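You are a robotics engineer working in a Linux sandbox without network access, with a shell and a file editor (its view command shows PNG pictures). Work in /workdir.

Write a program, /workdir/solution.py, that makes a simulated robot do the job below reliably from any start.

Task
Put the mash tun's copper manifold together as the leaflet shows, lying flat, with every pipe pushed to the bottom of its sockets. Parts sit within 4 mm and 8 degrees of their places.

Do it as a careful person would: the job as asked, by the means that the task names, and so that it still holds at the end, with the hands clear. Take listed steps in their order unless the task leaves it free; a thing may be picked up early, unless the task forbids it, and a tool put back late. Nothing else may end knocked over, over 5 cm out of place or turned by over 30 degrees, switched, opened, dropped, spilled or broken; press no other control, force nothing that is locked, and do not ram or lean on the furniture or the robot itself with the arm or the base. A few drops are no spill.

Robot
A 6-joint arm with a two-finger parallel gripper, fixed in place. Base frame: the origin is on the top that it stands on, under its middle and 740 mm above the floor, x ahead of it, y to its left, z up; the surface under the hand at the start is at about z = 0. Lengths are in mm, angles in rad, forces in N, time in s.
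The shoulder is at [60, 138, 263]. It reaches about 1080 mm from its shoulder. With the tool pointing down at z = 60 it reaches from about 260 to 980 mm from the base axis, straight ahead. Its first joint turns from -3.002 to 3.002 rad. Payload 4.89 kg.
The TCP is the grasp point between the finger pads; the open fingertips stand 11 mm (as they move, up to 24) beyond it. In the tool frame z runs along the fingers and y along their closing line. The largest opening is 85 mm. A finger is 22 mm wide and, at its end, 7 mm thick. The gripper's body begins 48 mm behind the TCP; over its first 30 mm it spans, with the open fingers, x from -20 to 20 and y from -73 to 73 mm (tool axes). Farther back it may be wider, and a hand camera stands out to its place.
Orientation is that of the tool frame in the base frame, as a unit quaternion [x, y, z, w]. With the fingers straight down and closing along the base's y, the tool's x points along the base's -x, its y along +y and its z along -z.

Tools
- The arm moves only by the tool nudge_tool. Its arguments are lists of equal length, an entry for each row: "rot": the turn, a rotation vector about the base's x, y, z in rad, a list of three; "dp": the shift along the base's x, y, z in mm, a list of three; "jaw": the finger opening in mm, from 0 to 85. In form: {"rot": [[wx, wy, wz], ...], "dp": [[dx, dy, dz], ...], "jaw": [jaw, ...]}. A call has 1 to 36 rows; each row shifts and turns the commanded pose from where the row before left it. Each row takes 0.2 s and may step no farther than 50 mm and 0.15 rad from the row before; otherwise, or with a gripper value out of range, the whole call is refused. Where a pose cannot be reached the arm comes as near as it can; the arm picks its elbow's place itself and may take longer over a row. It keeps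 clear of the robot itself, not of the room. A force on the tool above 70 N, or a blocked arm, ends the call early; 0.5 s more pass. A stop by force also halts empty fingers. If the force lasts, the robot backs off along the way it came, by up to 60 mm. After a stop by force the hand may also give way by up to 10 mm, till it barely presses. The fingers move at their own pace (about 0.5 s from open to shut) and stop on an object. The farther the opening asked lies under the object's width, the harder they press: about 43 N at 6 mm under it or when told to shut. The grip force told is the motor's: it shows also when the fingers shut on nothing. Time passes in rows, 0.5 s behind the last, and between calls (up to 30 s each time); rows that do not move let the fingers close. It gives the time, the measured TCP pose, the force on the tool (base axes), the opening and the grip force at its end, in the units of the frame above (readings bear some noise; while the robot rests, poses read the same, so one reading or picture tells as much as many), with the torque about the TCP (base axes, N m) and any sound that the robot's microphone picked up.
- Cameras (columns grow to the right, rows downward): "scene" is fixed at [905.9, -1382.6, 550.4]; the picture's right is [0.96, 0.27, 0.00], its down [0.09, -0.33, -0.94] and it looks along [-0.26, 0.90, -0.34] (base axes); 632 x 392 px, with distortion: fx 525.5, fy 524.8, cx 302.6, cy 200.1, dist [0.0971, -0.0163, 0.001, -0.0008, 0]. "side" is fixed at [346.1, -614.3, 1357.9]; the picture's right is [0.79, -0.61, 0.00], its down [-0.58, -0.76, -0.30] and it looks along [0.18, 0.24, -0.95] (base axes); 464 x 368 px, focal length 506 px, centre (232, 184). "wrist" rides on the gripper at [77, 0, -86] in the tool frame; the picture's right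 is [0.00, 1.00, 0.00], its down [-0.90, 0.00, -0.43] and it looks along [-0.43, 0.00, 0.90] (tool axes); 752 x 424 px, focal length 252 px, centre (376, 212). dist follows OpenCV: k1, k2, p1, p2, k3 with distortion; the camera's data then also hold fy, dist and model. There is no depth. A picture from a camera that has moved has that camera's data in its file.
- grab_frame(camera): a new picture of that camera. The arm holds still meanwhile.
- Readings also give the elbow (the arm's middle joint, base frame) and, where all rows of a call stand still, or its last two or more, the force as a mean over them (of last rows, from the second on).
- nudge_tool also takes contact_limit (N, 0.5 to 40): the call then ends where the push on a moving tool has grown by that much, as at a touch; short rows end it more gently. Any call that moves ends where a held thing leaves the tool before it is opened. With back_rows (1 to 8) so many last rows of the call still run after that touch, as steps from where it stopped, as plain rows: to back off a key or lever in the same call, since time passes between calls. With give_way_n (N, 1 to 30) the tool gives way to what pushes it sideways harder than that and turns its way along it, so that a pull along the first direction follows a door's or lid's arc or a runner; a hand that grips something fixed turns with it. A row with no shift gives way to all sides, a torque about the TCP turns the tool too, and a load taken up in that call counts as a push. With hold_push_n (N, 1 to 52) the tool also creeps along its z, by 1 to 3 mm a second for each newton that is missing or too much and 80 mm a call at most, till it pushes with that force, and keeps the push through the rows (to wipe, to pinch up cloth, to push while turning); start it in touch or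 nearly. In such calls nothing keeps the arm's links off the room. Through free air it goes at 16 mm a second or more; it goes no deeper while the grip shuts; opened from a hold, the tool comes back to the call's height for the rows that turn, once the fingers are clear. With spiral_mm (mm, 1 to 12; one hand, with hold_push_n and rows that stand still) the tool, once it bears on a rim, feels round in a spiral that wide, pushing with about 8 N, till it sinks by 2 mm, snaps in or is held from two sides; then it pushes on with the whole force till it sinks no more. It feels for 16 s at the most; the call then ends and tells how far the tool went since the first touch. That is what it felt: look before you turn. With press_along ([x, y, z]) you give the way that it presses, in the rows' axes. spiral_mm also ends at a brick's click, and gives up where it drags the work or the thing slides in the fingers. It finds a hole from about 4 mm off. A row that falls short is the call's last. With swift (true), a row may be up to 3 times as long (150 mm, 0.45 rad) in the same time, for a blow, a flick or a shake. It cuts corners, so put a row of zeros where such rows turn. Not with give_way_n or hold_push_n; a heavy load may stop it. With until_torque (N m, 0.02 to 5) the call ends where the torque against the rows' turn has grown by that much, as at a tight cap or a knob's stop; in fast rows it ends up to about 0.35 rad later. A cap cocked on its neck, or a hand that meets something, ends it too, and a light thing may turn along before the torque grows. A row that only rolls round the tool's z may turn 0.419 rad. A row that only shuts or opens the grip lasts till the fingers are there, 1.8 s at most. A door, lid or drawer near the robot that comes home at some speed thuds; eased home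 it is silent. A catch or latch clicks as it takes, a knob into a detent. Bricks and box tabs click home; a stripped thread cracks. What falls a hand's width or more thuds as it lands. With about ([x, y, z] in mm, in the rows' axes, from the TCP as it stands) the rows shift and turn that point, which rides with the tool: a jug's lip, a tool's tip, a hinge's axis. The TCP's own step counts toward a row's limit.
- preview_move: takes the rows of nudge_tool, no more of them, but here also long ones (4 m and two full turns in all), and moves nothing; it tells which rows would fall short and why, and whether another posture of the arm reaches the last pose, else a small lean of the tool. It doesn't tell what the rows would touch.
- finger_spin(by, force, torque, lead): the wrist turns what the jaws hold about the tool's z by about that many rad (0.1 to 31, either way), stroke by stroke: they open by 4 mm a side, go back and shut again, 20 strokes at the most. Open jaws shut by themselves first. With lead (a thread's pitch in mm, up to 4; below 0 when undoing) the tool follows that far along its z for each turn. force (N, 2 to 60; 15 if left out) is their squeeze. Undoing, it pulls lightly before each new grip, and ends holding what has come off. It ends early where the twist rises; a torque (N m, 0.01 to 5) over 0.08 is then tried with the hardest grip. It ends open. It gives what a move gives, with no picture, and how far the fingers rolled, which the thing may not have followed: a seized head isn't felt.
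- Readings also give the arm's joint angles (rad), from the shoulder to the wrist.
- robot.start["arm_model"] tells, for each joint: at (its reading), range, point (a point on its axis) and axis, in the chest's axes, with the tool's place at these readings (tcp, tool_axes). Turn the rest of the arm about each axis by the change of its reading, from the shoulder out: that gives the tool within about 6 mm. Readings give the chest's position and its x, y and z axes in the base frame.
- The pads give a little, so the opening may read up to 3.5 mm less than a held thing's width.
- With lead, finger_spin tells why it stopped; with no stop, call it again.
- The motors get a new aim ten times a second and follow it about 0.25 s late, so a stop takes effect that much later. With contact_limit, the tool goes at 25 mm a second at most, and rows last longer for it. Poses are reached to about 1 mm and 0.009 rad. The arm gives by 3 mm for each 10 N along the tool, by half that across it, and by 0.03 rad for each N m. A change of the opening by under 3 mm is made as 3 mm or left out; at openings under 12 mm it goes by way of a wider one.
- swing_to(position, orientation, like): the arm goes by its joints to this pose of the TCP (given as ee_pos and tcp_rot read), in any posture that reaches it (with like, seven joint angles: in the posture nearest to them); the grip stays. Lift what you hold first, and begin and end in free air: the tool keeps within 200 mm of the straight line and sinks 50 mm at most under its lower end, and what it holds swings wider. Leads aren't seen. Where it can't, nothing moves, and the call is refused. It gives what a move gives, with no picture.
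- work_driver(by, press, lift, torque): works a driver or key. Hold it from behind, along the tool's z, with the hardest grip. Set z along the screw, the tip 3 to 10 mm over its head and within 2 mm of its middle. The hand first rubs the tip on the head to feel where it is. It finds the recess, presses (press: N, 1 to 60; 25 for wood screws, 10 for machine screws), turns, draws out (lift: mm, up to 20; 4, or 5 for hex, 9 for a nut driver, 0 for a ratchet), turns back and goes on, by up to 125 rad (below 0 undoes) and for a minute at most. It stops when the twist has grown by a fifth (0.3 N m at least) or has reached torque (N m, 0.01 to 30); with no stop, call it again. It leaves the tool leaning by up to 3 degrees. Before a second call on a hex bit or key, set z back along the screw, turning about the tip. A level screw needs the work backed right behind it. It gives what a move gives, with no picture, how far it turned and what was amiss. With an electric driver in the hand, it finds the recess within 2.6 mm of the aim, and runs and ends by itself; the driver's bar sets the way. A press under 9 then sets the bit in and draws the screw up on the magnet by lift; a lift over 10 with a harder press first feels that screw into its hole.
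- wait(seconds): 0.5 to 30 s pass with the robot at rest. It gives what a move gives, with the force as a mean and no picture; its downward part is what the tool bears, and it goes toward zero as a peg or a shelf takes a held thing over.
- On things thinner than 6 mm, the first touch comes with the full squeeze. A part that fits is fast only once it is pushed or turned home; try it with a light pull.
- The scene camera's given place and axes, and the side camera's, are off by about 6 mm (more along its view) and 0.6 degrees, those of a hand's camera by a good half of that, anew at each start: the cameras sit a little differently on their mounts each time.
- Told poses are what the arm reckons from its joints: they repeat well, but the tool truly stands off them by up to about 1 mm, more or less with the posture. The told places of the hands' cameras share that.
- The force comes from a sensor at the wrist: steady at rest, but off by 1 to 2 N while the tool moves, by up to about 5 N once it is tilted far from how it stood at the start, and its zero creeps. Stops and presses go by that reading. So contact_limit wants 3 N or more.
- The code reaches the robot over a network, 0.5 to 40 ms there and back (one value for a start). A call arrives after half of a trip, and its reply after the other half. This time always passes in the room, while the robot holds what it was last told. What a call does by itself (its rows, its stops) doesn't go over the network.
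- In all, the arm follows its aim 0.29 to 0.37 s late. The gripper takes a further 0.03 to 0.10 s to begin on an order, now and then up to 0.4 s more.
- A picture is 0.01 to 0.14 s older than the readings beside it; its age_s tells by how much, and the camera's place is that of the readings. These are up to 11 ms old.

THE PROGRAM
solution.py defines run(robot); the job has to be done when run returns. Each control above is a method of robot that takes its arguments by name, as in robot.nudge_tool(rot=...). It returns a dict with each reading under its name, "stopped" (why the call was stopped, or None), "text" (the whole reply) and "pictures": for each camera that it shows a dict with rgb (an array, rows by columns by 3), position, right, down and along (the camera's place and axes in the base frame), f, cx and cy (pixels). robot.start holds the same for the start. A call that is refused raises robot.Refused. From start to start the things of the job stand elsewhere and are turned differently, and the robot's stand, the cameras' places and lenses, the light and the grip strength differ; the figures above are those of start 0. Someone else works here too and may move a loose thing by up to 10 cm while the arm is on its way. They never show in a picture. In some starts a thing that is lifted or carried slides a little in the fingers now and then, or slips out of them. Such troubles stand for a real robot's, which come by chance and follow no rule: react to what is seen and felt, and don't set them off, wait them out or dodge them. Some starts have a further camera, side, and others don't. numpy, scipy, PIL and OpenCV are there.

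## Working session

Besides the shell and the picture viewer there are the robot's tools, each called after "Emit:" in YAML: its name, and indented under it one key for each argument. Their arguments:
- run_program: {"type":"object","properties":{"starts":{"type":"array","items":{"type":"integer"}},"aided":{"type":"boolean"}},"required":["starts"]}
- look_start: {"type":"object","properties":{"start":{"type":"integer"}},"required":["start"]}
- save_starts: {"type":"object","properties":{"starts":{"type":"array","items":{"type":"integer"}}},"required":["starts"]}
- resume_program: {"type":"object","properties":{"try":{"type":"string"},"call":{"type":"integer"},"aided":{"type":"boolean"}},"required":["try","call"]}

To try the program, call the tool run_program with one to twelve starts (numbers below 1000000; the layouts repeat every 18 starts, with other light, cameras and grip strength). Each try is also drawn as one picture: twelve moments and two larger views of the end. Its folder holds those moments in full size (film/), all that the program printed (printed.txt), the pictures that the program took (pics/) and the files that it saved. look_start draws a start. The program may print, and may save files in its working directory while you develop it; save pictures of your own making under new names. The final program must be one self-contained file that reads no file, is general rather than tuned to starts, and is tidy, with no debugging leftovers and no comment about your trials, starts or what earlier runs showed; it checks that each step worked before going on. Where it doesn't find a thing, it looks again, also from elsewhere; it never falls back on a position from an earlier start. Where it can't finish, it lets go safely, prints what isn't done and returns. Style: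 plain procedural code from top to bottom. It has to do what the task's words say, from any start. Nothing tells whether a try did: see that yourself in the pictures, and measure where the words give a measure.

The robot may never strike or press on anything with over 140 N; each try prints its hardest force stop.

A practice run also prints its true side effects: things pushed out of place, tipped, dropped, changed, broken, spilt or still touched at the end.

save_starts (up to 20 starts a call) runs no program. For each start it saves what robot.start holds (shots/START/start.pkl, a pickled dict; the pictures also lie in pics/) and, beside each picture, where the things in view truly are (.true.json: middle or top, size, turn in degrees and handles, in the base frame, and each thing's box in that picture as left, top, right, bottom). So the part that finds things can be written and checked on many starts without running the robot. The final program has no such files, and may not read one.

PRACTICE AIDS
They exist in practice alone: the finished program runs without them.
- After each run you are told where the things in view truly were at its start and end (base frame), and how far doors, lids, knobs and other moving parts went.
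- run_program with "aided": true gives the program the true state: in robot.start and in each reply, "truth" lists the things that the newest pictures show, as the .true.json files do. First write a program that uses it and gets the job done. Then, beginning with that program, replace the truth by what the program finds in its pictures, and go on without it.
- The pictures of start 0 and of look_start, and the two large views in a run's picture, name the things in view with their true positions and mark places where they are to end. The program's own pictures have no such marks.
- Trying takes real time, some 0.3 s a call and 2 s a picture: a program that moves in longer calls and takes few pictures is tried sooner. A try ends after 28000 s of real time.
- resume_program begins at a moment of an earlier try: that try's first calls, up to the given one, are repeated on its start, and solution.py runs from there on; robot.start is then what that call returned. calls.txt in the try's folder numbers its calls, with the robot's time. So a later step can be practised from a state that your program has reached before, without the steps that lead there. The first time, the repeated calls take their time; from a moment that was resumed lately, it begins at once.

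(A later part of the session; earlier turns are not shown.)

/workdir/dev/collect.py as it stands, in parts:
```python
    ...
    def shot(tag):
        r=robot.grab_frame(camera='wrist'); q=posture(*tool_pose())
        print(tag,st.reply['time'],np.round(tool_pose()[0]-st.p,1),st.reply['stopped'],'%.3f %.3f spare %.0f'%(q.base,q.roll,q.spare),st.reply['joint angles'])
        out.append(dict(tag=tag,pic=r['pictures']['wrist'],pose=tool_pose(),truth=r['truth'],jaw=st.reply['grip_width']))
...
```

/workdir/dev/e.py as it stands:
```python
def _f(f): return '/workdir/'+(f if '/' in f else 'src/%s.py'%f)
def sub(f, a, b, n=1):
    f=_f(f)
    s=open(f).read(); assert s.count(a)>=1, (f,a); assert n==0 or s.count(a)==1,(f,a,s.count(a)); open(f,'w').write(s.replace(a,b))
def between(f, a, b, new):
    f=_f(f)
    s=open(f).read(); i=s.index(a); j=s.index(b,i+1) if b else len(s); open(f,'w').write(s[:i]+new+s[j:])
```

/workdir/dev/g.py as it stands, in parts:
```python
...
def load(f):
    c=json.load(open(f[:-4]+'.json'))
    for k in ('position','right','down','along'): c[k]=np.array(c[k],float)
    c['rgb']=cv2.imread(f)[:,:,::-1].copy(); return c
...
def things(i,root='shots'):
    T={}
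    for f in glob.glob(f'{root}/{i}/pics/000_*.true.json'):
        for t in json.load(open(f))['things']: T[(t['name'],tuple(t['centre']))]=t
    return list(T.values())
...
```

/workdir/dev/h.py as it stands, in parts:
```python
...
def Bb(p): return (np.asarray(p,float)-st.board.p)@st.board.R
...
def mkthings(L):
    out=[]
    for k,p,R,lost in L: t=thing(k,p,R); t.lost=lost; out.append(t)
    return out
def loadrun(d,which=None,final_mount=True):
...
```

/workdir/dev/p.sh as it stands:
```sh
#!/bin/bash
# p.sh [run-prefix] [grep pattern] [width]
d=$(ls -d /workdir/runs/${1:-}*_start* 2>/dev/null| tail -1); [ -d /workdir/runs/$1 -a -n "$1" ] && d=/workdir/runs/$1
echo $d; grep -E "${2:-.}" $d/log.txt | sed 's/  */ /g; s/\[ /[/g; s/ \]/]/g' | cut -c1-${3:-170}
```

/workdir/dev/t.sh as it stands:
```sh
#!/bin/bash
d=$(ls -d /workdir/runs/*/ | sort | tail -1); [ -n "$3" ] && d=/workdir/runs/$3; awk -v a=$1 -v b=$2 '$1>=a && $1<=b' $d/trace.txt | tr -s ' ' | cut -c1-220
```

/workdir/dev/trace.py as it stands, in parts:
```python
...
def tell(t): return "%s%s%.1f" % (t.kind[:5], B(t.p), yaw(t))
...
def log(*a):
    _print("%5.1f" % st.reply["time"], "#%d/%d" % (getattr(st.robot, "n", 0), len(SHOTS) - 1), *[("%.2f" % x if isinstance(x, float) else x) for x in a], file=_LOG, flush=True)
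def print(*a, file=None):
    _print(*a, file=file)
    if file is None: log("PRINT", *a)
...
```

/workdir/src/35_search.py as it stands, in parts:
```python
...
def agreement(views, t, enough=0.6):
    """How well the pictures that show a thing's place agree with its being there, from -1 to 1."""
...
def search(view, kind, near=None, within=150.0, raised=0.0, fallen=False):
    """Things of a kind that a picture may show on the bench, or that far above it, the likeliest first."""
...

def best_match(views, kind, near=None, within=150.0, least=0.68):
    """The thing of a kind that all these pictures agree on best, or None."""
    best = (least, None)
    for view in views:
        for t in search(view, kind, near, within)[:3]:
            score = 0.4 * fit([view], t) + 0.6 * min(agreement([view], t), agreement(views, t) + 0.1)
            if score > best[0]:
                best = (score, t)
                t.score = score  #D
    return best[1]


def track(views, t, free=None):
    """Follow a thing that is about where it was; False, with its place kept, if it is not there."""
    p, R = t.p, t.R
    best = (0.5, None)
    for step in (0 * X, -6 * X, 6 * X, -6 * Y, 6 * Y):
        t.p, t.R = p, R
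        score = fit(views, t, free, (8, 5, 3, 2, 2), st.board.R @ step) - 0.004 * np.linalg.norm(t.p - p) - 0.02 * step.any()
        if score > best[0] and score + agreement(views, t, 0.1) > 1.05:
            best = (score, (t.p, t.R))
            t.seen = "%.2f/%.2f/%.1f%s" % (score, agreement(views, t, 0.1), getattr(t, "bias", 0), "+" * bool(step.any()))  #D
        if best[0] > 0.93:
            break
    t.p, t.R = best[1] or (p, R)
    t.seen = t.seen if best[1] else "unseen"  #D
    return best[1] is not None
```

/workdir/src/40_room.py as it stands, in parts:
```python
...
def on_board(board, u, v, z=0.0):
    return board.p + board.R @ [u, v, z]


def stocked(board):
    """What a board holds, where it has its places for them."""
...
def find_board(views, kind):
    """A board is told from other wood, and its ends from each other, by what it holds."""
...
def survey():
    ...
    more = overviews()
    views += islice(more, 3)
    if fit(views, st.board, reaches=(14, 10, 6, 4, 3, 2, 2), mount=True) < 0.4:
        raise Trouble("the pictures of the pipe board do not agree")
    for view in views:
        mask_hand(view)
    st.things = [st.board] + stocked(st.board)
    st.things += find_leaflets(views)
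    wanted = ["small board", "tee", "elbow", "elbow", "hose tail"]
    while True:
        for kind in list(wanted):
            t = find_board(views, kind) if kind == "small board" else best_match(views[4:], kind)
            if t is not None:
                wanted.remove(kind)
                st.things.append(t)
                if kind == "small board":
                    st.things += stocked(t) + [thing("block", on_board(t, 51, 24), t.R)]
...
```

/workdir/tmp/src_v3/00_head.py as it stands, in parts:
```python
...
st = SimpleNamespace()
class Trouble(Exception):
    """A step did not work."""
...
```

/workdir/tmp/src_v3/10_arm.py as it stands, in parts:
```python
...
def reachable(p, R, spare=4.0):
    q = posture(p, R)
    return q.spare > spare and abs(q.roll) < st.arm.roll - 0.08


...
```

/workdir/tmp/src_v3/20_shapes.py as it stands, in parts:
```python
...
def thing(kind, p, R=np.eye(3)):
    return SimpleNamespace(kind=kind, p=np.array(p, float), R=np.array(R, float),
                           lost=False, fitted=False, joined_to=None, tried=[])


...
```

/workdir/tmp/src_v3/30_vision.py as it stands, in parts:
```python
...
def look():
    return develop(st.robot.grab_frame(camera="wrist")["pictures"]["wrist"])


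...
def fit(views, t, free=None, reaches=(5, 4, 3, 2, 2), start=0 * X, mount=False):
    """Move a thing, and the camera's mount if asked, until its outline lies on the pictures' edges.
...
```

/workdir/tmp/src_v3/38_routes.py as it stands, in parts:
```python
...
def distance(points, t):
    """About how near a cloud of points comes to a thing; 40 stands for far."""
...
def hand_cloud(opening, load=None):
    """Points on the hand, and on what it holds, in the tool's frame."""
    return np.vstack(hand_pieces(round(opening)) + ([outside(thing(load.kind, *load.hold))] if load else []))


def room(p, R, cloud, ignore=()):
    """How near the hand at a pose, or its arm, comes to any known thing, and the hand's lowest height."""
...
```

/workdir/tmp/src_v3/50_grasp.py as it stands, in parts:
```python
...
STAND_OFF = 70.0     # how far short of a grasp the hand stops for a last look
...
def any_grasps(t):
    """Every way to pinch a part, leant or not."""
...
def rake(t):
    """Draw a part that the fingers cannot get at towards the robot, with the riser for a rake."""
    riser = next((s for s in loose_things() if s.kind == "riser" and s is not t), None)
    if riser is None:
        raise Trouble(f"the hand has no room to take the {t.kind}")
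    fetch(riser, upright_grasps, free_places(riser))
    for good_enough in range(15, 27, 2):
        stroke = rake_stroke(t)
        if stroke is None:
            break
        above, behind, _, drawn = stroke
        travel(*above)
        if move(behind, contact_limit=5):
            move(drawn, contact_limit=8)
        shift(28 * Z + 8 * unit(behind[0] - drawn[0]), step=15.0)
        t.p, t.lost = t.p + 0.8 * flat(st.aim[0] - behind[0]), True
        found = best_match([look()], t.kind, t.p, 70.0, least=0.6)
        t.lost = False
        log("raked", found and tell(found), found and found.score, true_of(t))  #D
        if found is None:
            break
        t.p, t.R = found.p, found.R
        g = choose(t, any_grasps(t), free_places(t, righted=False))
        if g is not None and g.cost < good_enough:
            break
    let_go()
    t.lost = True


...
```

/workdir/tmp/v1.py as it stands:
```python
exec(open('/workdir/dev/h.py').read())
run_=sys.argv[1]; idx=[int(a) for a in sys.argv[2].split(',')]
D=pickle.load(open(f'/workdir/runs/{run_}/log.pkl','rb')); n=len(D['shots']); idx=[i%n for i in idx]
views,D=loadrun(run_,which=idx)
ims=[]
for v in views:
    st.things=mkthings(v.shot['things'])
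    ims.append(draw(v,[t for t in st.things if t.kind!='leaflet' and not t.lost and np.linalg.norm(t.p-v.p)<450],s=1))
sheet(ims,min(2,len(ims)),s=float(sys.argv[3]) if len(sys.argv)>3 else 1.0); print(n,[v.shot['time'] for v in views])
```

View /workdir/tmp/a.png

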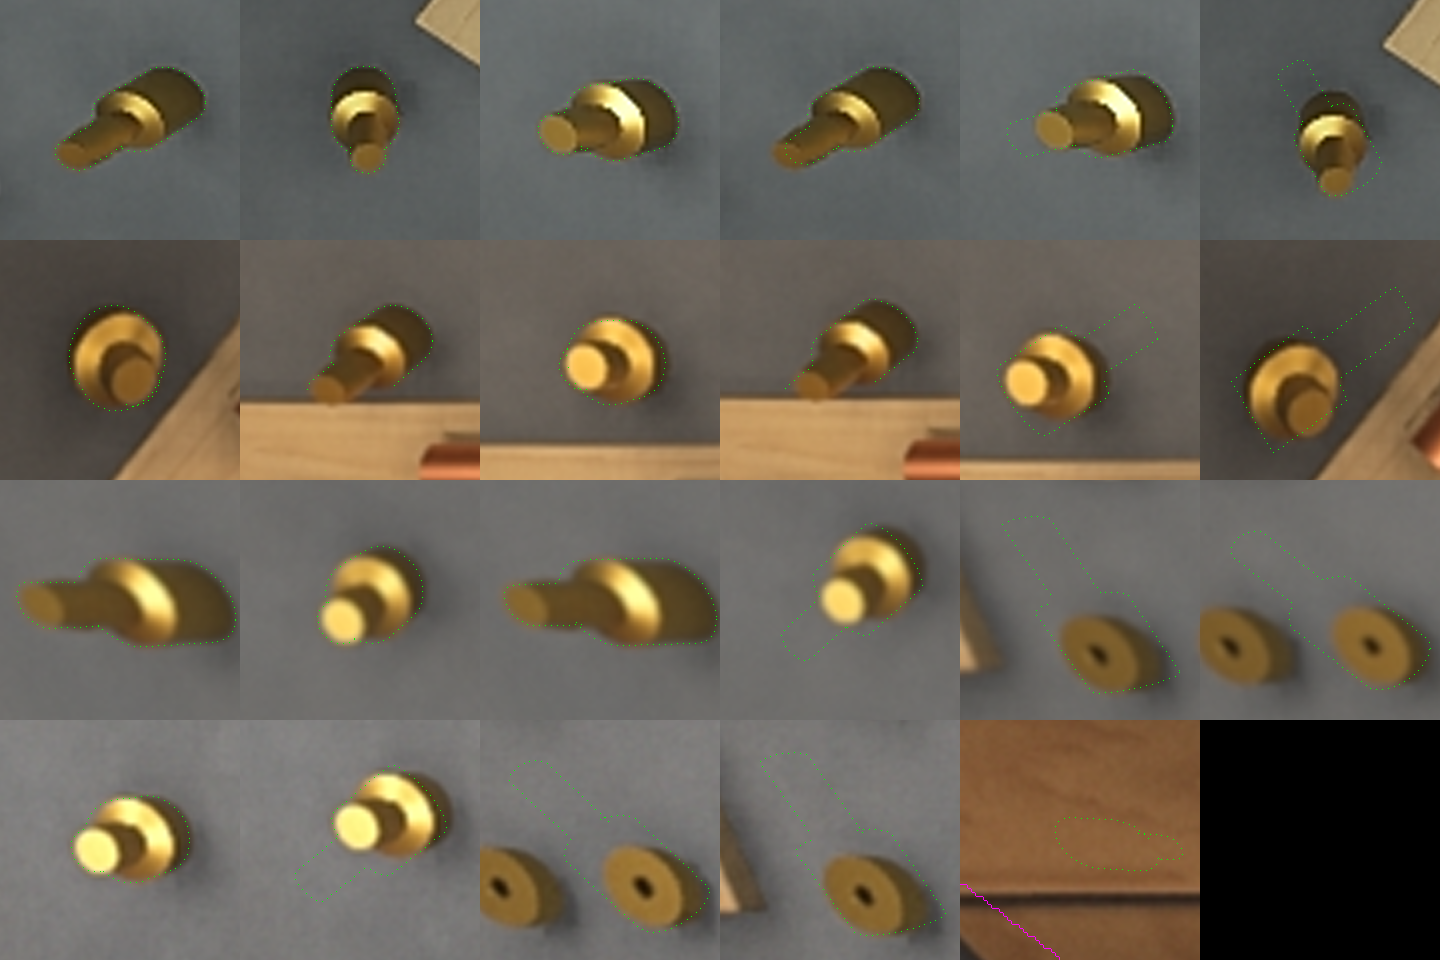

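```bash
cd /workdir; cat > tmp/ed.py <<'E'
exec(open('/workdir/dev/e.py').read())
between('35_search','def best_match','def track','''def best_match(views, kind, near=None, within=150.0):
    """The thing of a kind that all these pictures agree on best, or None, and how well they agree."""
    best = (None, 0.6)
    for view in views:
        for t in search(view, kind, near, within)[:3]:
            score = 0.4 * fit([view], t) + 0.6 * min(agreement([view], t), agreement(views, t) + 0.1)
            if score > best[1]:
                best = (t, score)
    return best


''')
between('40_room','    wanted = ["small board"','\n\n# -----','''    while (small := find_board(views, "small board")) is None:
        views.append(next(more, None))
        if views[-1] is None:
            raise Trouble("the board with the short pipes is not to be seen")
    st.things += [small, thing("block", on_board(small, 51, 24), small.R)] + stocked(small)
    for kind in ("tee", "elbow", "elbow", "hose tail"):
        t, score = best_match(views[4:], kind)
        st.things.append(t or thing(kind, (st.board.p + small.p) / 2))
        st.things[-1].lost = score < 0.8                 # to be looked for, or looked at again from near by
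    log("survey", st.mount[:3], np.degrees(st.mount[3:]), *[tell(t) + "?" * t.lost for t in st.things if t.kind in ("leaflet", "tee", "elbow", "hose tail")])  #D
''' ) if False else None
s=open('/workdir/src/40_room.py').read()
i=s.index('    wanted = ["small board"')
s=s[:i]+'''    while (small := find_board(views, "small board")) is None:
        views.append(next(more, None))
        if views[-1] is None:
            raise Trouble("the board with the short pipes is not to be seen")
    st.things += [small, thing("block", on_board(small, 51, 24), small.R)] + stocked(small)
    for kind in ("tee", "elbow", "elbow", "hose tail"):
        t, score = best_match(views[4:], kind)
        st.things.append(t or thing(kind, (st.board.p + small.p) / 2))
        st.things[-1].lost = score < 0.8                 # to be looked for, or looked at again from near by
    log("survey", st.mount[:3], np.degrees(st.mount[3:]), *[tell(t) + "?" * t.lost for t in st.things if t.kind in ("leaflet", "tee", "elbow", "hose tail")])  #D


'''
open('/workdir/src/40_room.py','w').write(s)
sub('50_grasp','''        found = best_match([look()], t.kind, t.p, 70.0, least=0.6)''','''        found, _ = best_match([look()], t.kind, t.p, 70.0)''')
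sub('50_grasp','''found and found.score, true_of''','''_, true_of''')
E
python3 tmp/ed.py; python3 --version; dev/p.sh 028_start44 "." 190 | sed -n '1,60p'
```

```text
Python 3.13.15
/workdir/runs/028_start44
 21.3 #15/6 survey [1.1 -2.8 5.6] [-0.2 -0.2 0.] leafl[232.9 122.4 0.]-1.2 leafl[819.3 123. 0.]-0.6 leafl[-516.5 128.8 0.]-1.8 tee[152.9 -79.2 13.]-121.0 elbow[269.4 19.4 13.]26.7 elbow[252.
 29.0 #17/7 see tee[152.6 -79.1 13.]-122.1 0.90/0.96/0.3 true[154. -81.1 13.5] y-121 t0 lean 0 cost 0.1
 41.7 #23/8 hold 0.83/0.97/0.0 [1.5 -0.2 -0.1] [0. 1. -0.]
 44.3 #25/8 STOP stopped in row 1: the force on the tool chang
 47.8 #29/9 tee tee[92.4 -38.3 13.]90.8 0.87/0.95/0.2 true[93.1 -39.9 13.5] y91 t0
 57.2 #32/10 see short[405.5 11.7 17.]-0.0 0.98/0.95/0.2 true[406.5 10.7 17.] y90 t90 lean 0 cost -2.1
 74.2 #39/11 hold 0.93/0.95/-0.1 [1.3 0.3 0.7] [0. 0.1 0.]
 74.2 #39/11 base tee[93.6 -38. 13.]90.4 0.62/0.92/-0.6+ true[93.1 -39.9 13.5] y91 t0
 81.1 #46/12 hold 0.95/0.94/0.1 [-0. 0.2 -0.] [0. -0. -0.2]
 81.1 #46/12 base tee[92.9 -38.1 13.]90.3 0.78/0.95/0.5 true[93.1 -39.9 13.5] y91 t0
 84.0 #50/13 push gap 12.05 F [0.6 -0.5 0.4] tee[92.8 -37.4 13.]91.4 0.79/0.93/0.5 true[93.8 -39.2 13.5] y91 t0 true[93.6 -92.8 13.] y180 t90
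 85.5 #52/14 push gap 0.54 F [-0.3 -0.7 0.3] tee[92.9 -34.6 13.]90.4 0.74/0.93/0.5 true[93.1 -36.9 13.5] y90 t0 true[93.7 -78.6 13.] y180 t90
 92.9 #57/15 see short[405.6 62.2 17.]-0.0 0.99/0.95/-0.1 true[406.7 60.2 17.] y90 t90 lean 0 cost -1.8
102.6 #62/15 SLIP short[291.4 52.7 52.2]33.5 after 3.6 s stopped in row 8: the held thing left the tool; the commanded pose is now the measured one
102.6 #62/15 PRINT Setback: the short pipe slipped out of the fingers
117.1 #71/18 over tee[91.3 -34.9 13.]90.2 0.83/0.94/0.5 true[93.1 -36.9 13.5] y90 t0;
122.4 #76/21 examined short[104.9 -447.7 11.]-177.2 0.00 None
133.7 #82/24 examined short[326.8 104.4 16.]-171.2 0.69 short[328.4 108.7 11.]-173.4
141.3 #86/26 found again short[328.4 108.7 11.]-173.4 pitch 0 up 1.00 score 0.69 true[329.8 106.4 11.] y97 t90
147.4 #88/27 see short[328.2 110. 11.]-173.4 0.99/0.89/0.0 true[329.8 106.4 11.] y97 t90 lean 45 cost 18.6
160.4 #90/28 see riser[496.9 61.1 58.5]44.8 0.91/0.95/0.3 true[498.6 59.9 59.] y-0 t0 lean 0 cost 1.2
203.8 #96/29 hold 0.99/0.88/-0.4 [-0.7 1.1 2.1] [0.2 1. -0.]
206.4 #98/29 STOP stopped in row 1: the force on the tool chang
220.4 #108/33 examined short[328. 107.9 16.]-171.2 0.89 short[329.2 108.7 11.]-173.4
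220.4 #108/33 found again short[329.2 108.7 11.]-173.4 pitch 0 up 1.00 score 0.89 true[329.8 106.4 11.] y97 t90
231.7 #111/34 see short[328.1 110.4 11.]-172.8 0.98/0.79/0.0 true[329.8 106.4 11.] y97 t90 lean 45 cost 18.7
243.4 #113/35 see riser[399.4 -234.7 52.5]-51.4 0.90/0.78/-0.4 true[400. -236.8 53.] y-96 t0 lean 0 cost 1.2
285.9 #118/35 SLIP riser[351.6 -235.7 79.]-124.1 after 35.9 s stopped in row 20: the held thing left the tool; the commanded pose is now the measured one
285.9 #118/35 PRINT the riser slipped out of the fingers
297.6 #126/38 examined short[327.8 101.6 16.]-171.2 0.90 short[328.9 108.8 11.]-173.3
297.6 #126/38 found again short[328.9 108.8 11.]-173.3 pitch 0 up 1.00 score 0.90 true[329.8 106.4 11.] y97 t90
307.0 #133/42 examined riser[346.9 -235. 57.5]44.8 0.83 riser[348.5 -234.9 53.7]115.4
307.0 #133/42 found again riser[348.5 -234.9 53.7]115.4 pitch -90 up 0.00 score 0.83 true[349.7 -237.3 53.] y175 t0
318.0 #135/43 see riser[349.1 -235. 53.7]115.4 0.91/0.80/-0.3 true[349.7 -237.3 53.] y175 t0 lean 0 cost 0.8
357.7 #141/44 hold 0.99/0.87/-0.5 [-0.8 1.3 2.7] [0.1 0.8 0.]
374.1 #153/48 examined short[328.2 107.9 16.]-171.2 0.92 short[328.8 108.7 11.]-173.2
374.1 #153/48 found again short[328.8 108.7 11.]-173.2 pitch 0 up 1.00 score 0.92 true[329.8 106.4 11.] y97 t90
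384.4 #154/48 STOP stopped in row 2: the force on the tool passe
389.4 #156/49 see riser[400.4 -235.7 52.5]48.7 0.98/0.82/-0.2 true[400. -238.2 53.] y179 t0 lean 0 cost 0.9
430.0 #162/50 hold 0.99/0.89/-0.4 [-0.2 1. 1.6] [0. 0.9 -0.]
446.2 #174/54 examined short[328. 107.9 16.]-171.2 0.91 short[328.9 108.7 11.]-173.4
446.2 #174/54 found again short[328.9 108.7 11.]-173.4 pitch 0 up 1.00 score 0.91 true[329.8 106.4 11.] y97 t90
457.2 #177/55 see short[328.4 109.8 11.]-172.1 0.98/0.81/0.0 true[329.8 106.4 11.] y97 t90 lean 45 cost 18.7
468.4 #179/56 see riser[399.3 -236. 52.5]28.8 1.00/0.77/-0.4 true[400. -238.2 53.] y159 t0 lean 0 cost 1.2
510.5 #185/57 hold 0.99/0.88/-0.4 [-0.9 1. 2.3] [0. 1.1 -0.]
515.2 #189/57 PRINT Setback: the hand has no room to take the short pipe
528.2 #198/60 over tee[91.4 -34.7 13.]90.1 0.85/0.93/0.3 true[93.1 -36.9 13.5] y90 t0;
539.0 #205/64 examined short[328. 107.9 16.]-171.2 0.91 short[329. 108.6 11.]-173.4
539.0 #205/64 found again short[329. 108.6 11.]-173.4 pitch 0 up 1.00 score 0.91 true[329.8 106.4 11.] y97 t90
550.0 #208/65 see short[328.4 110.7 11.]-173.1 0.99/0.75/0.0 true[329.8 106.4 11.] y97 t90 lean 45 cost 18.5
562.5 #210/66 see riser[399.2 -235.1 52.5]-51.1 0.92/0.82/-0.2 true[400.7 -237.5 53.] y79 t0 lean 0 cost 1.2
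605.6 #216/67 hold 0.99/0.90/-0.4 [-0.1 1. 2.] [0.1 0.7 -0.]
608.2 #218/67 STOP stopped in row 1: the force on the tool chang
622.1 #228/71 examined short[328.1 108.2 16.]-171.2 0.90 short[329.1 108.6 11.]-173.3
622.1 #228/71 found again short[329.1 108.6 11.]-173.3 pitch 0 up 1.00 score 0.90 true[329.8 106.4 11.] y97 t90
633.1 #231/72 see short[328.3 110.2 11.]-173.2 0.99/0.79/-0.0 true[329.8 106.4 11.] y97 t90 lean 45 cost 18.7
643.9 #233/73 see riser[349.2 -235.4 52.5]-170.4 0.99/0.79/-0.3 true[349.7 -237.3 53.] y-40 t0 lean 0 cost 1.2
686.0 #239/74 hold 0.99/0.89/-0.4 [-0.6 0.9 2.] [0.1 0.9 -0.]
702.2 #251/78 examined short[327.9 108.1 16.]-171.2 0.90 short[329.1 108.5 11.]-173.3
```

```bash
cd /workdir; dev/p.sh 028_start49 "." 190 | tail -22; dev/p.sh 028_start46 "." 190 | tail -42
```

```text
384.5 #295/60 lowered gap -0.88 F [-0.1 -0.4 0.8] riser[86.7 -37.2 76.6]149.6
391.9 #300/61 see hose [534.8 114.7 26.]45.0 0.80/0.83/-0.4 true[534.2 112.9 26.] y-57 t0 lean 28 cost 6.4
400.2 #305/61 SLIP hose [436.7 67.3 77.3]-179.0 after 2.9 s stopped in row 7: the held thing left the tool; the commanded pose is now the measured one
400.2 #305/61 PRINT Setback: the hose tail slipped out of the fingers
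414.4 #314/64 over tee[86. -36.5 13.]90.1 0.96/0.91/0.0 true[86.5 -37.4 13.5] y90 t0; elbow[85.8 -121.6 13.]89.2 0.98/0.84/-0.2 true[86.3 -122.1 12.9] y89 t0; elbow[85.9 47.7 13.]0.4 0.98/0.
420.3 #319/67 examined hose [256.8 -558.3 13.]-105.0 0.00 None
431.0 #325/70 examined hose [446. 110.6 18.]65.0 0.60 hose [447.4 112.2 13.]68.9
439.6 #329/72 found again hose [447.4 112.2 13.]68.9 pitch 0 up 1.00 score 0.60 true[452.2 110.1 12.] y-62 t102
439.6 #329/72 PRINT Setback: the hand has no room to take the hose tail
453.1 #336/75 over tee[86.1 -36.5 13.]90.0 0.98/0.90/-0.0 true[86.5 -37.4 13.5] y90 t0; elbow[86.1 -121.5 13.]89.1 0.98/0.84/-0.2 true[86.3 -122.1 12.9] y89 t0; elbow[86.1 47.7 13.]0.6 0.97/
453.1 #336/75 PRINT Setback: the hand has no room to take the hose tail
463.5 #343/78 over tee[86. -36.6 13.]89.9 0.92/0.87/-0.1 true[86.5 -37.4 13.5] y90 t0; elbow[85.9 -121.4 13.]89.1 0.96/0.84/-0.2 true[86.3 -122.1 12.9] y89 t0; elbow[85.9 47.7 13.]0.9 0.97/0
463.5 #343/78 PRINT Setback: the hand has no room to take the hose tail
473.9 #350/81 over tee[85.8 -36.4 13.]90.2 0.90/0.89/-0.0 true[86.5 -37.4 13.5] y90 t0; elbow[85.8 -121.4 13.]89.3 0.98/0.86/-0.2 true[86.3 -122.1 12.9] y89 t0; elbow[85.7 47.8 13.]0.6 0.97/
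473.9 #350/81 PRINT Setback: the hand has no room to take the hose tail
484.4 #357/84 over tee[85.9 -36.6 13.]90.1 0.91/0.92/0.0 true[86.5 -37.4 13.5] y90 t0; elbow[85.9 -121.6 13.]89.3 0.96/0.84/-0.2 true[86.3 -122.1 12.9] y89 t0; elbow[85.8 47.4 13.]1.2 0.97/0
484.4 #357/84 PRINT Setback: the hand has no room to take the hose tail
494.8 #364/87 over tee[86. -36.7 13.]90.2 0.92/0.88/-0.0 true[86.5 -37.4 13.5] y90 t0; elbow[85.9 -121.2 13.]89.1 0.98/0.83/-0.2 true[86.3 -122.1 12.9] y89 t0; elbow[85.8 47.7 13.]0.6 0.98/0
494.8 #364/87 PRINT Setback: the hand has no room to take the hose tail
505.3 #371/90 over tee[86. -36.8 13.]90.3 0.96/0.91/0.0 true[86.5 -37.4 13.5] y90 t0; elbow[86.1 -121.6 13.]89.6 0.96/0.85/-0.2 true[86.4 -122.2 12.9] y89 t0; elbow[85.9 47.6 13.]0.6 0.98/0.
505.3 #371/90 PRINT Setback: the hand has no room to take the hose tail
507.2 #372/90 PRINT Not done. Not fitted: hose tail - out of place: none
606.1 #445/94 STOP stopped in row 1: the force on the tool chang
606.1 #445/94 lowered gap 6.66 F [-0.6 -0.9 -0.8] hose [87.4 -39.4 144.7]67.4
608.6 #448/95 hold 0.76/0.87/0.0 [0.1 0.3 -0.2] [0.1 -0.7 -0.]
608.6 #448/95 PRINT Setback: the riser is not where it was
611.9 #450/96 hold 0.75/0.76/0.1+ [0.2 -0.4 -0.4] [-0. -0.6 0.]
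614.4 #452/96 STOP stopped in row 1: the force on the tool chang
628.4 #461/99 over tee[85.7 -37.5 13.]90.1 0.81/0.74/-0.1 true[85.6 -37.4 13.5] y90 t0; elbow[85.8 -122.5 13.]88.8 0.98/0.85/-0.2 true[85.4 -122.1 13.1] y89 t0; elbow[86. 47. 13.]0.1 0.98/0.
638.1 #467/102 over tee[85.5 -37.8 13.]90.0 0.75/0.82/-0.1 true[85.6 -37.4 13.5] y90 t0; elbow[85.3 -122.4 13.]88.5 0.95/0.85/-0.2 true[85.4 -122.1 13.1] y89 t0; elbow[85.7 47.2 13.]-0.0 0.9
642.0 #472/105 examined riser[145.7 -58.3 16.]135.0 0.88 riser[144.3 -60.7 25.8]139.3
642.0 #472/105 found again riser[144.3 -60.7 25.8]-40.7 pitch -17 up 0.95 score 0.88 true[144.3 -60.7 26.] y-109 t108
647.4 #477/108 examined hose [338.3 -226.3 31.]45.0 0.83 hose [347.6 -234.6 26.]45.0
647.4 #477/108 found again hose [347.6 -234.6 26.]45.0 pitch -90 up 0.00 score 0.83 true[347.3 -233.9 26.] y116 t0
647.4 #477/108 deviations [-0.5 0. 0.] [-0.6 -0.6 0.] [-0.3 1. 0.] [0.5 -0.6 0.] [0.3 -1.9 0.] [0.3 0.8 0.] 0
654.2 #479/109 see riser[144.6 -60.7 25.8]-40.9 0.90/0.93/-0.2 true[144.3 -60.7 26.] y-109 t108 lean 22 cost 8.6
670.9 #485/110 hold unseen [0. -0. 0.] [-0. 0. 0.]
672.1 #486/110 STOP stopped in row 1: the force on the tool chang
673.1 #487/110 STOP stopped in row 1: the force on the tool chang
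680.0 #492/111 see riser[399.5 -334.7 52.5]77.2 1.00/0.63/-0.5 lean 0 cost 1.2
690.2 #497/111 SLIP riser[225.3 -171.4 96.8]167.0 after 4.0 s stopped in row 10: the held thing left the tool; the commanded pose is now the measured one
690.2 #497/111 PRINT Setback: the riser slipped out of the fingers
702.8 #506/114 over tee[85.9 -37.7 13.]90.0 0.89/0.92/-0.0 true[85.6 -37.4 13.5] y90 t0; elbow[85.8 -122.7 13.]88.9 0.95/0.84/-0.2 true[85.4 -122.1 13.1] y89 t0; elbow[86.1 47.3 13.]-0.1 0.9
712.5 #512/117 over tee[85.9 -37.9 13.]90.4 0.96/0.93/-0.0 true[85.6 -37.4 13.5] y90 t0; elbow[85.6 -122.6 13.]88.5 0.98/0.87/-0.3 true[85.4 -122.1 13.1] y89 t0; elbow[85.9 47. 13.]0.3 0.96/
718.4 #519/121 examined riser[281. -221.2 57.5]45.0 0.90 riser[280.1 -221. 52.5]45.0
718.4 #519/121 found again riser[280.1 -221. 52.5]45.0 pitch -90 up 0.00 score 0.90 true[279.4 -221.2 53.] y-8 t180
718.4 #519/121 deviations [-0.1 -0. 0.] [-0.3 -0.7 0.] [-0. 0.9 0.] [0.3 -0.5 0.] [0.1 -1.7 0.] [0.1 0.8 0.] 0
721.2 #521/122 see riser[280.8 -220.7 52.5]45.0 0.89/0.77/-0.1 true[279.4 -221.2 53.] y-8 t180 lean 0 cost 0.7
730.8 #527/123 hold 0.98/0.93/-0.2 [0.2 0.1 0.6] [0.2 0.8 0.]
730.8 #527/123 base tee[85.9 -37.8 13.]90.2 0.88/0.96/-0.0 true[85.6 -37.4 13.5] y90 t0
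735.1 #530/123 STOP stopped in row 1: the force on the tool chang
735.1 #530/123 lowered gap -0.38 F [-0.8 0.4 1.6] riser[86.3 -38.3 77.1]-66.8
741.3 #535/124 see hose [347.8 -234.7 26.]45.0 0.78/0.87/-0.0 true[347.3 -233.9 26.] y116 t0 lean 0 cost 0.3
750.8 #541/125 hold 0.80/0.90/0.0+ [2. 0.6 0.2] [0.1 4.3 0.]
750.8 #541/125 base riser[86.9 -37.7 77.5]0.0 1.00/0.94/0.0 true[85.6 -37.4 78.] y-54 t180
753.9 #543/125 STOP stopped in row 1: the force on the tool chang
753.9 #543/125 lowered gap 17.77 F [-0.3 -0. 0.1] hose [86.8 -37.6 155.8]-30.6
756.2 #546/126 hold 0.86/0.93/-0.0 [-2.5 0. -0.4] [0.1 -1.3 0.]
756.2 #546/126 base riser[86.4 -37.6 77.5]0.0 1.00/0.92/0.0 true[85.6 -37.4 78.] y-54 t180
760.9 #549/126 STOP stopped in row 1: the force on the tool chang
760.9 #549/126 lowered gap 0.16 F [-0.4 -0.3 1.2] hose [86.8 -37.7 138.2]-129.5
772.0 #558/129 over tee[85.5 -38. 13.]90.1 0.87/0.86/-0.1 true[85.6 -37.4 13.5] y90 t0; elbow[85.5 -122.3 13.]88.5 0.98/0.89/-0.2 true[85.4 -122.1 13.1] y89 t0; elbow[85.7 47.2 13.]0.1 0.98/
772.0 #558/129 deviations [-0.4 0. 0.] [-0.5 -0.3 0.] [-0.3 1.3 0.] [0.4 -0.2 0.] [0.2 -1.6 0.] [0.2 1.1 0.] [0.1 -0.1 -1.4] 0
772.0 #558/129 PRINT The manifold is together.
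```

```bash
cd /workdir; grep -n "passe" runs/028_start44/trace.txt | cut -c1-150; dev/t.sh 149 156 028_start44; cat > tmp/t36.py <<'E'
import pickle,glob,numpy as np,json
print([ (x['name'],x.get('size')) for x in json.load(open(glob.glob('/workdir/shots/0/pics/*scene.true.json')[0]))if 'leaf' in x['name']] if glob.glob('/workdir/shots/0/pics/*scene.true.json') else '')
for d in sorted(glob.glob('/workdir/runs/02[4-9]*_start*')):
    try: D=pickle.load(open(d+'/log.pkl','rb'))
    except Exception: continue
    T={tuple(x['centre']):x for s in D['shots'] for x in s['truth'] or [] if x['name']=='leaflet'}
    out=d.split('/')[-1]
    for x in T.values():
        c=np.array(x['centre'],float); a=np.radians(x['yaw']); U=np.array([np.cos(a),np.sin(a),0]); V=np.array([-U[1],U[0],0])
        L=[t for t in D['things'] if t[0]=='leaflet']
        if not L: continue
        t=min(L,key=lambda t:np.linalg.norm(t[1]-c))
        out+='  du %.1f dv %.1f dyaw %.1f size %s'%((t[1]-c)@U,(t[1]-c)@V,np.degrees(np.arctan2(t[2][1,0],t[2][0,0])-a),x.get('size'))
    print(out)
E
python3 tmp/t36.py
```

```text
154:154 384.4 19 dp [  79.  -416.9   28.9] -> [319.4 182.4 139.3] h37 l4 F [ 0.6 -2.1 -0.2] jaw 33/74.4 g0  stopped in row 2: the force on the tool pa
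381:381 1131.8 23 dp [-82.  113.6   0. ] -> [319.7 182.9 151.2] h37 l2 F [-0.3 -2.7  1.9] jaw 85/86.1 g0  stopped in row 23: the force on the tool pas
413:413 1231.9 19 dp [  78.7 -416.5   28.9] -> [320.9 181.6 140.3] h37 l5 F [ 0.3 -1.8 -0.1] jaw 33/81.6 g0  stopped in row 2: the force on the tool p
559:559 1736.7 36 dp [  15.1 -134.5  -69.5] -> [319.8 180.8 140.1] h37 l5 F [ 0.9 -2.6  0.5] jaw 71/78.0 g0  stopped in row 2: the force on the tool p
617:617 1914.3 36 dp [  28.6 -246.1   42.3] -> [319.9 180.9 139.9] h37 l4 F [ 1.8 -2.6  0.3] jaw 71/77.1 g0  stopped in row 2: the force on the tool p
149 look 46
150 368.6 5 dp [ 80.9 -28.3 -130. ] -> [399.8 71.5 123.5] h36 l0 F [-0.1 -0.2 0.5] jaw 85/85.2 g0 
151 look 47
152 374.1 23 dp [-82. 113.6 -0. ] -> [321.3 181.8 143.6] h37 l4 F [ -0.2 -22.8 40.4] jaw 85/86.1 g0 
153 look 48
154 384.4 19 dp [ 79. -416.9 28.9] -> [319.4 182.4 139.3] h37 l4 F [ 0.6 -2.1 -0.2] jaw 33/74.4 g0 stopped in row 2: the force on the tool passed its limit at 70 N (the readings are from after the stop); the commanded po
155 389.4 19 dp [ 80.9 -417.5 33.2] -> [ 401.4 -235.8 174.2] h19 l0 F [ 0.1 -0. 0.3] jaw 33/33.3 g0 
156 look 49Traceback (most recent call last):
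  File "/workdir/tmp/t36.py", line 2, in <module>
    print([ (x['name'],x.get('size')) for x in json.load(open(glob.glob('/workdir/shots/0/pics/*scene.true.json')[0]))if 'leaf' in x['name']] if glob.glob('/workdir/shots/0/pics/*scene.true.json') else '')
                                                                                                                                   ~^^^^^^^^
TypeError: string indices must be integers, not 'str'
```

```bash
cd /workdir; sed -i 2d tmp/t36.py; python3 tmp/t36.py; python3 - <<'E'
import json,glob
f=sorted(glob.glob('/workdir/shots/*/pics/*scene.true.json'))[0]
J=json.load(open(f)); 
for k,v in J.items():
    if isinstance(v,list):
        for x in v:
            if 'leaf' in x['name']: print(x)
E
```

```text
024_start19  du -0.5 dv -95.0 dyaw -0.3 size [420.0, 193.0, 265.0]
024_start20  du 0.7 dv -94.1 dyaw -0.3 size [420.0, 193.0, 265.0]
024_start23  du 0.0 dv -95.5 dyaw -0.2 size [420.0, 193.0, 265.0]  du 2.5 dv -95.2 dyaw -0.3 size [420.0, 193.0, 265.0]
024_start25  du -1.5 dv -96.5 dyaw -0.6 size [420.0, 193.0, 265.0]
024_start28  du 0.4 dv -95.1 dyaw 0.6 size [420.0, 193.0, 265.0]
024_start34  du -0.2 dv -93.6 dyaw -0.1 size [420.0, 193.0, 265.0]
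027_start19  du -0.6 dv -94.9 dyaw -0.2 size [420.0, 193.0, 265.0]
027_start20  du 1.3 dv -94.1 dyaw -0.1 size [420.0, 193.0, 265.0]
027_start23  du 0.9 dv -95.6 dyaw 0.1 size [420.0, 193.0, 265.0]
027_start25  du -1.4 dv -96.4 dyaw -0.5 size [420.0, 193.0, 265.0]
028_start36  du -1.0 dv -95.2 dyaw -0.3 size [420.0, 193.0, 265.0]
028_start39  du 1.1 dv -94.1 dyaw 0.3 size [420.0, 193.0, 265.0]
028_start40  du -1.3 dv -93.6 dyaw 0.4 size [420.0, 193.0, 265.0]
028_start42  du 0.1 dv -95.3 dyaw -0.4 size [420.0, 193.0, 265.0]  du -2.5 dv -101.6 dyaw -1.4 size [420.0, 193.0, 265.0]  du -4.4 dv -104.4 dyaw -2.4 size [420.0, 193.0, 265.0]  du -5.1 dv -105.1 dyaw -2.4 size [420.0, 193.0, 265.0]
028_start44  du -1.4 dv -92.6 dyaw 0.0 size [420.0, 193.0, 265.0]  du -29.4 dv -106.5 dyaw -9.0 size [420.0, 193.0, 265.0]  du -28.6 dv -105.9 dyaw -9.0 size [420.0, 193.0, 265.0]  du -30.2 dv -107.1 dyaw -9.0 size [420.0, 193.0, 265.0]  du -30.8 dv -106.3 dyaw -9.0 size [420.0, 193.0, 265.0]
028_start45  du -0.2 dv -94.3 dyaw 0.3 size [420.0, 193.0, 265.0]  du -10.6 dv -103.0 dyaw -2.7 size [420.0, 193.0, 265.0]
028_start46  du 0.5 dv -94.9 dyaw 0.4 size [420.0, 193.0, 265.0]
028_start47  du -0.6 dv -94.6 dyaw 0.1 size [420.0, 193.0, 265.0]  du -0.4 dv -91.5 dyaw -1.3 size [420.0, 193.0, 265.0]
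028_start48  du -0.3 dv -92.0 dyaw 0.8 size [420.0, 193.0, 265.0]
028_start49  du 0.1 dv -93.3 dyaw 0.3 size [420.0, 193.0, 265.0]  du -7.7 dv -104.5 dyaw -2.7 size [420.0, 193.0, 265.0]
028_start50  du -1.4 dv -94.6 dyaw -0.1 size [420.0, 193.0, 265.0]
028_start51  du -0.5 dv -94.6 dyaw -0.1 size [420.0, 193.0, 265.0]
```

```bash
cd /workdir; cat > dev/moved.py <<'E'
# moved.py PREFIX : when did things that are not parts of the job move?
import pickle,glob,numpy as np,sys
JOB=('four-way tee','drilled pipe','stop end','short pipe','elbow','riser pipe','hose tail')
for d in sorted(glob.glob('/workdir/runs/%s*_start*'%sys.argv[1])):
    try: D=pickle.load(open(d+'/log.pkl','rb'))
    except Exception: continue
    last={}
    for s in D['shots']:
        for x in s['truth'] or []:
            if x['name'] in JOB: continue
            c=np.array(x['centre'],float)
            L=last.setdefault(x['name'],[])
            k=[i for i,(q,_,_) in enumerate(L) if np.linalg.norm(q-c)<(45 if x['name']=='leaflet' else 20)]
            if k:
                q,y,n=L[k[0]]
                if np.linalg.norm(q-c)>1.5 or abs(y-x['yaw'])>1.5: print(d.split('/')[-1],x['name'],'moved',c-q,x['yaw']-y,'between shots',n,s['n'])
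                L[k[0]]=(c,x['yaw'],s['n'])
            else: L.append((c,x['yaw'],s['n']))
E
python3 dev/moved.py 02
```

```text
020_start9 leaflet moved [5. 5. 0.] 2.0 between shots 26 30
022_start6 leaflet moved [14. 12.  0.] -1.0 between shots 61 62
023_start12 leaflet moved [13. 11.  0.] 3.0 between shots 41 42
023_start3 leaflet moved [2. 1. 0.] 0.0 between shots 37 38
028_start42 leaflet moved [5. 4. 0.] 1.0 between shots 29 30
028_start42 leaflet moved [2. 2. 0.] 1.0 between shots 39 40
028_start44 leaflet moved [20.  4.  0.] 9.0 between shots 23 24
028_start45 leaflet moved [10.  3.  0.] 3.0 between shots 26 33
028_start49 leaflet moved [10.  6.  0.] 3.0 between shots 69 70
```

```bash
cd /workdir; cat > dev/between.sh <<'E'
#!/bin/bash
# between.sh RUN shotA shotB
awk -v a=$2 -v b=$3 '$2=="look" && $3==a {on=1} on {print} $2=="look" && $3==b {exit}' /workdir/runs/$1/trace.txt | tr -s ' ' | cut -c1-${4:-125}
E
chmod +x dev/between.sh; for a in "028_start42 29 30" "028_start42 39 40" "028_start49 69 70" "022_start6 61 62" "023_start12 41 42" "028_start45 26 33"; do echo == $a; dev/between.sh $a; done; dev/p.sh 028_start45 "stroke|raked|survey" 150
```

```text
== 028_start42 29 30
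105 look 29
106 155.4 17 dp [-70.5 121. 0.2] -> [275. 128.7 124.2] h31 l0 F [-0.3 -1.7 2.9] jaw 85/86.1 g1 
107 look 30
== 028_start42 39 40
131 look 39
132 194.5 17 dp [-71.6 120.7 -0. ] -> [269.8 132.6 124.8] h31 l0 F [ 0.8 -0.6 2.1] jaw 85/86.1 g0 
133 look 40
== 028_start49 69 70
323 look 69
324 431.0 19 dp [-59.8 132.1 -0.1] -> [390.3 164.8 166.1] h24 l26 F [-1.2 -1.8 1.5] jaw 85/85.1 g0 
325 look 70
== 022_start6 61 62
256 look 61
257 344.1 23 dp [-80.4 114.4 -0.1] -> [166.3 137. 124.4] h35 l0 F [ 0.8 -0.8 2.1] jaw 85/85.2 g0 
258 look 62
== 023_start12 41 42
155 look 41
156 204.9 23 dp [-64.7 124.1 0.1] -> [384.6 141.3 124.2] h28 l0 F [ 0.3 -1.7 2.8] jaw 85/86.0 g1 
157 look 42
== 028_start45 26 33
110 look 26
111 151.9 1 dp [0. 0. 0.] -> [ 103.4 -117.4 29.2] h-89 l0 F [-0.2 -0.5 0.2] jaw 48/48.4 g0 
112 153.2 3 dp [ 0. 0. 45.] -> [ 103.3 -117. 74.4] h-89 l0 F [-0.1 0.1 -0.5] jaw 48/48.4 g0 
113 157.6 13 dp [384.5 160.5 101. ] -> [487.4 42.8 174.8] h-115 l15 F [-0.8 -0.3 0.4] jaw 33/33.2 g0 
114 look 27
115 160.1 2 dp [ 4.5 8.7 -36.5] -> [491.8 52. 139.6] h-115 l15 F [-0.4 -0.5 0.5] jaw 33/33.2 g0 {'contact_limit': 12} 
116 162.1 1 dp [ 3.5 7.5 -30.9] -> [495.4 59.3 107.7] h-115 l15 F [-0.8 -0.5 0.4] jaw 33/33.2 g0 {'contact_limit': 8} 
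117 163.8 1 dp [0. 0. 0.] -> [495.4 59.3 107.9] h-115 l15 F [-0.3 -0.3 1.1] jaw 13/22.0 g31 
118 165.1 3 dp [ 0. 0. 28.] -> [495.2 59.5 136.4] h-115 l15 F [-0.5 -0.4 -0.7] jaw 13/22.0 g31 
119 174.1 36 dp [-20.2 98.7 -11.3] -> [475.3 156. 125.6] h145 l38 F [-1.6 -0.6 0.4] jaw 13/22.0 g31 
120 175.3 3 dp [-1.1 5.5 -0.6] -> [473.6 161.4 125.1] h160 l39 F [-1.5 -0.2 0.4] jaw 13/22.0 g31 
121 177.4 1 dp [ 0.1 0.6 -35.2] -> [474.3 162. 89.2] h160 l39 F [-1.5 -0.2 0.6] jaw 13/22.0 g32 {'contact_limit': 5} 
122 180.9 2 dp [ 32.3 -63.2 0. ] -> [506.5 98.3 89.3] h160 l39 F [-2.1 -0.4 0.3] jaw 13/22.0 g31 {'contact_limit': 8} 
123 182.0 2 dp [-3.6 7.1 28. ] -> [502.8 106.1 117.7] h160 l39 F [-1.7 -0.4 0.1] jaw 13/22.0 g31 
124 look 28
125 185.9 9 dp [35.9 61.3 17.1] -> [539. 167.7 135. ] h182 l36 F [-2.5 -1.1 -0.2] jaw 13/22.0 g31 
126 188.0 1 dp [ -0.1 0.2 -35.1] -> [539.1 167.5 100. ] h182 l36 F [-2.1 -0.9 0.3] jaw 13/22.0 g32 {'contact_limit': 5} 
127 190.9 2 dp [-32.3 -45.7 0. ] -> [506.8 122.2 99.7] h182 l36 F [-2.3 -0.2 0. ] jaw 13/22.0 g31 {'contact_limit': 8} 
128 192.0 2 dp [ 4.6 6.5 28. ] -> [510.6 128.6 127.3] h182 l36 F [-2.4 -1.3 -0.4] jaw 13/22.0 g31 
129 look 29
130 200.0 36 dp [-106.9 -363.9 -7.5] -> [ 404.3 -237. 120. ] h4 l15 F [ 1.1 0.6 -0.5] jaw 13/22.0 g32 
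131 200.9 1 dp [0. 0. 0.] -> [ 404.5 -236.8 119.8] h4 l15 F [ 1.1 0.9 -0.3] jaw 13/22.0 g32 
132 look 30
133 202.0 1 dp [-0.1 0.1 -8.3] -> [ 404.5 -237.1 111.3] h4 l15 F [ 0.8 0.7 -0.3] jaw 13/22.0 g32 {'contact_limit': 8} 
134 203.1 1 dp [ 0. 0. -10.5] -> [ 404.2 -236.8 102.3] h4 l15 F [0.6 0.9 1.7] jaw 13/22.0 g32 {'contact_limit': 4} 
135 204.2 1 dp [0. 0. 0.] -> [ 404.5 -237. 101.3] h4 l15 F [0.8 1.1 0.2] jaw 29/28.4 g0 
136 205.4 3 dp [11.6 0.7 43.5] -> [ 416.1 -235.8 144.9] h4 l15 F [1. 1. 0.3] jaw 29/28.8 g0 
137 look 31
138 208.6 9 dp [ 96.2 278. 20.7] -> [512.1 42.7 165.2] h23 l26 F [-1.6 -1.4 0.1] jaw 29/28.4 g0 
139 209.9 1 dp [0. 0. 0.] -> [512.1 42.4 165.2] h23 l26 F [-2. -1.3 -0.3] jaw 85/85.2 g0 
140 look 32
141 214.5 19 dp [-57.5 132.9 0. ] -> [455. 174.4 166.6] h23 l26 F [-1.1 -2.9 3.3] jaw 85/85.6 g0 
142 look 33
/workdir/runs/028_start45
 20.8 #15/6 survey [-0. 0.4 7.] [-0. -0.2 -0.1] leafl[222. 111.4 0.]0.3 leafl[819. 123.6 0.]-0.5 leafl[-515.7 122.5 0.]0.1 tee[72.3 -178.4 13.]-64.5 e
165.1 #118/27 stroke -62.93 65 [474.1 163.6 89.2]
182.0 #124/28 raked elbow[536.2 160.2 13.]90.3 0.91 true[533. 164.6 13.] y90 t0
182.0 #124/28 stroke -125.26 50 [538.7 168.5 99.4]
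192.0 #129/29 raked None None true[510.8 127.9 13.] y96 t0
228.6 #148/34 stroke -156.33 35 [523.3 133.8 101.]
239.4 #153/35 raked elbow[491.8 116.8 13.]73.4 0.94 true[494.7 113. 13.] y73 t0
```

```bash
cd /workdir; python3 tmp/v1.py 028_start49 69,70 1; cat > tmp/t37.py <<'E'
exec(open('/workdir/dev/h.py').read())
from collections import Counter
for d,n,kind in(('028_start49',74,'hose tail'),('028_start44',28,'short pipe')):
    views,D=loadrun(d,which=[n])
    st.things=mkthings(views[0].shot['things']); st.board=st.things[0]
    t=max((t for t in st.things if t.kind==kind),key=lambda t:Bb(t.p)[1]); t.lost=False
    print(tell(t),np.linalg.norm(t.p),[tell(s) for s in st.things if s.kind=='leaflet'])
    C=Counter(); best=[]
    for g in any_grasps(t):
        if not all(reachable(q, g.R, spare=3.0) for q in (g.p, g.p + 12 * Z, g.p - STAND_OFF * g.R[:, 2])): C['reach']+=1; continue
        low=(g.p + hand_cloud(g.width) @ g.R.T)[:, 2].min() * 1.5 - 1.5
        if low<1: C['low']+=1; continue
        cloud=hand_cloud(g.width+7)
        if min(distance(g.p-b*g.R[:,2]+cloud@g.R.T,t) for b in (0,10,22))<2: C['self']+=1; continue
        ds={}
        for s in st.things:
            if s is not t: ds[s.kind]=min(ds.get(s.kind,99),min(distance(g.p-b*g.R[:,2]+cloud@g.R.T,s) for b in(0,10,22,40,70))-8*(s.kind=='leaflet'))
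        k=min(ds,key=ds.get); C[k if ds[k]<1 else 'ok']+=1; best.append((ds[k],k,g.cost,g.width,np.degrees(np.arccos(-g.R[2,2])).round(),room(g.p,g.R,cloud,[t])[0]))
    print(C); [print(b) for b in sorted(best,reverse=True)[:6]]
E
python3 tmp/t37.py
```

```text
91 [426.3, 431.0]
hose [447.4 112.2  13. ]68.9 979.5246722559665 ['leafl[228.2 116.1   0. ]-2.8', 'leafl[818.7 123.3   0. ]-0.5', 'leafl[-515.6  123.     0. ]-0.1']
Counter({'reach': 380, 'low': 228, 'leaflet': 92})
(np.float64(-19.40595008675362), 'leaflet', np.float64(10.740036181791986), 26.0, np.float64(24.0), np.float64(-19.40595008675362))
(np.float64(-19.405950086753705), 'leaflet', np.float64(10.740036181791986), 26.0, np.float64(24.0), np.float64(-19.405950086753705))
(np.float64(-19.439791663285263), 'leaflet', np.float64(10.915018783971453), 26.0, np.float64(41.0), np.float64(-19.439791663285263))
(np.float64(-19.439791663285263), 'leaflet', np.float64(10.915018783971451), 26.0, np.float64(41.0), np.float64(-19.439791663285263))
(np.float64(-19.74539072025911), 'leaflet', np.float64(10.543549705797894), 26.0, np.float64(30.0), np.float64(-19.74539072025911))
(np.float64(-19.74539072025911), 'leaflet', np.float64(10.543549705797892), 26.0, np.float64(30.0), np.float64(-19.74539072025911))
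short[328.2 110.   11. ]-173.4 769.5740934120488 ['leafl[232.9 122.4   0. ]-1.2', 'leafl[819.3 123.    0. ]-0.6', 'leafl[-516.5  128.8    0. ]-1.8']
Counter({'low': 1423, 'reach': 451, 'leaflet': 366})
(np.float64(-0.9707540990623622), 'leaflet', np.float64(10.14167103274511), 60.0, np.float64(45.0), np.float64(-0.9707540990623622))
(np.float64(-0.9707540990623622), 'leaflet', np.float64(10.14167103274511), 60.0, np.float64(45.0), np.float64(-0.9707540990623622))
(np.float64(-1.8987539722988247), 'leaflet', np.float64(9.606682057122992), 60.0, np.float64(40.0), np.float64(-1.8987539722988247))
(np.float64(-1.8987539722988247), 'leaflet', np.float64(9.606682057122992), 60.0, np.float64(40.0), np.float64(-1.8987539722988247))
(np.float64(-2.979607904977499), 'leaflet', np.float64(9.084006389264074), 60.0, np.float64(34.0), np.float64(-2.979607904977499))
(np.float64(-2.979607904977499), 'leaflet', np.float64(9.084006389264074), 60.0, np.float64(34.0), np.float64(-2.979607904977499))
```

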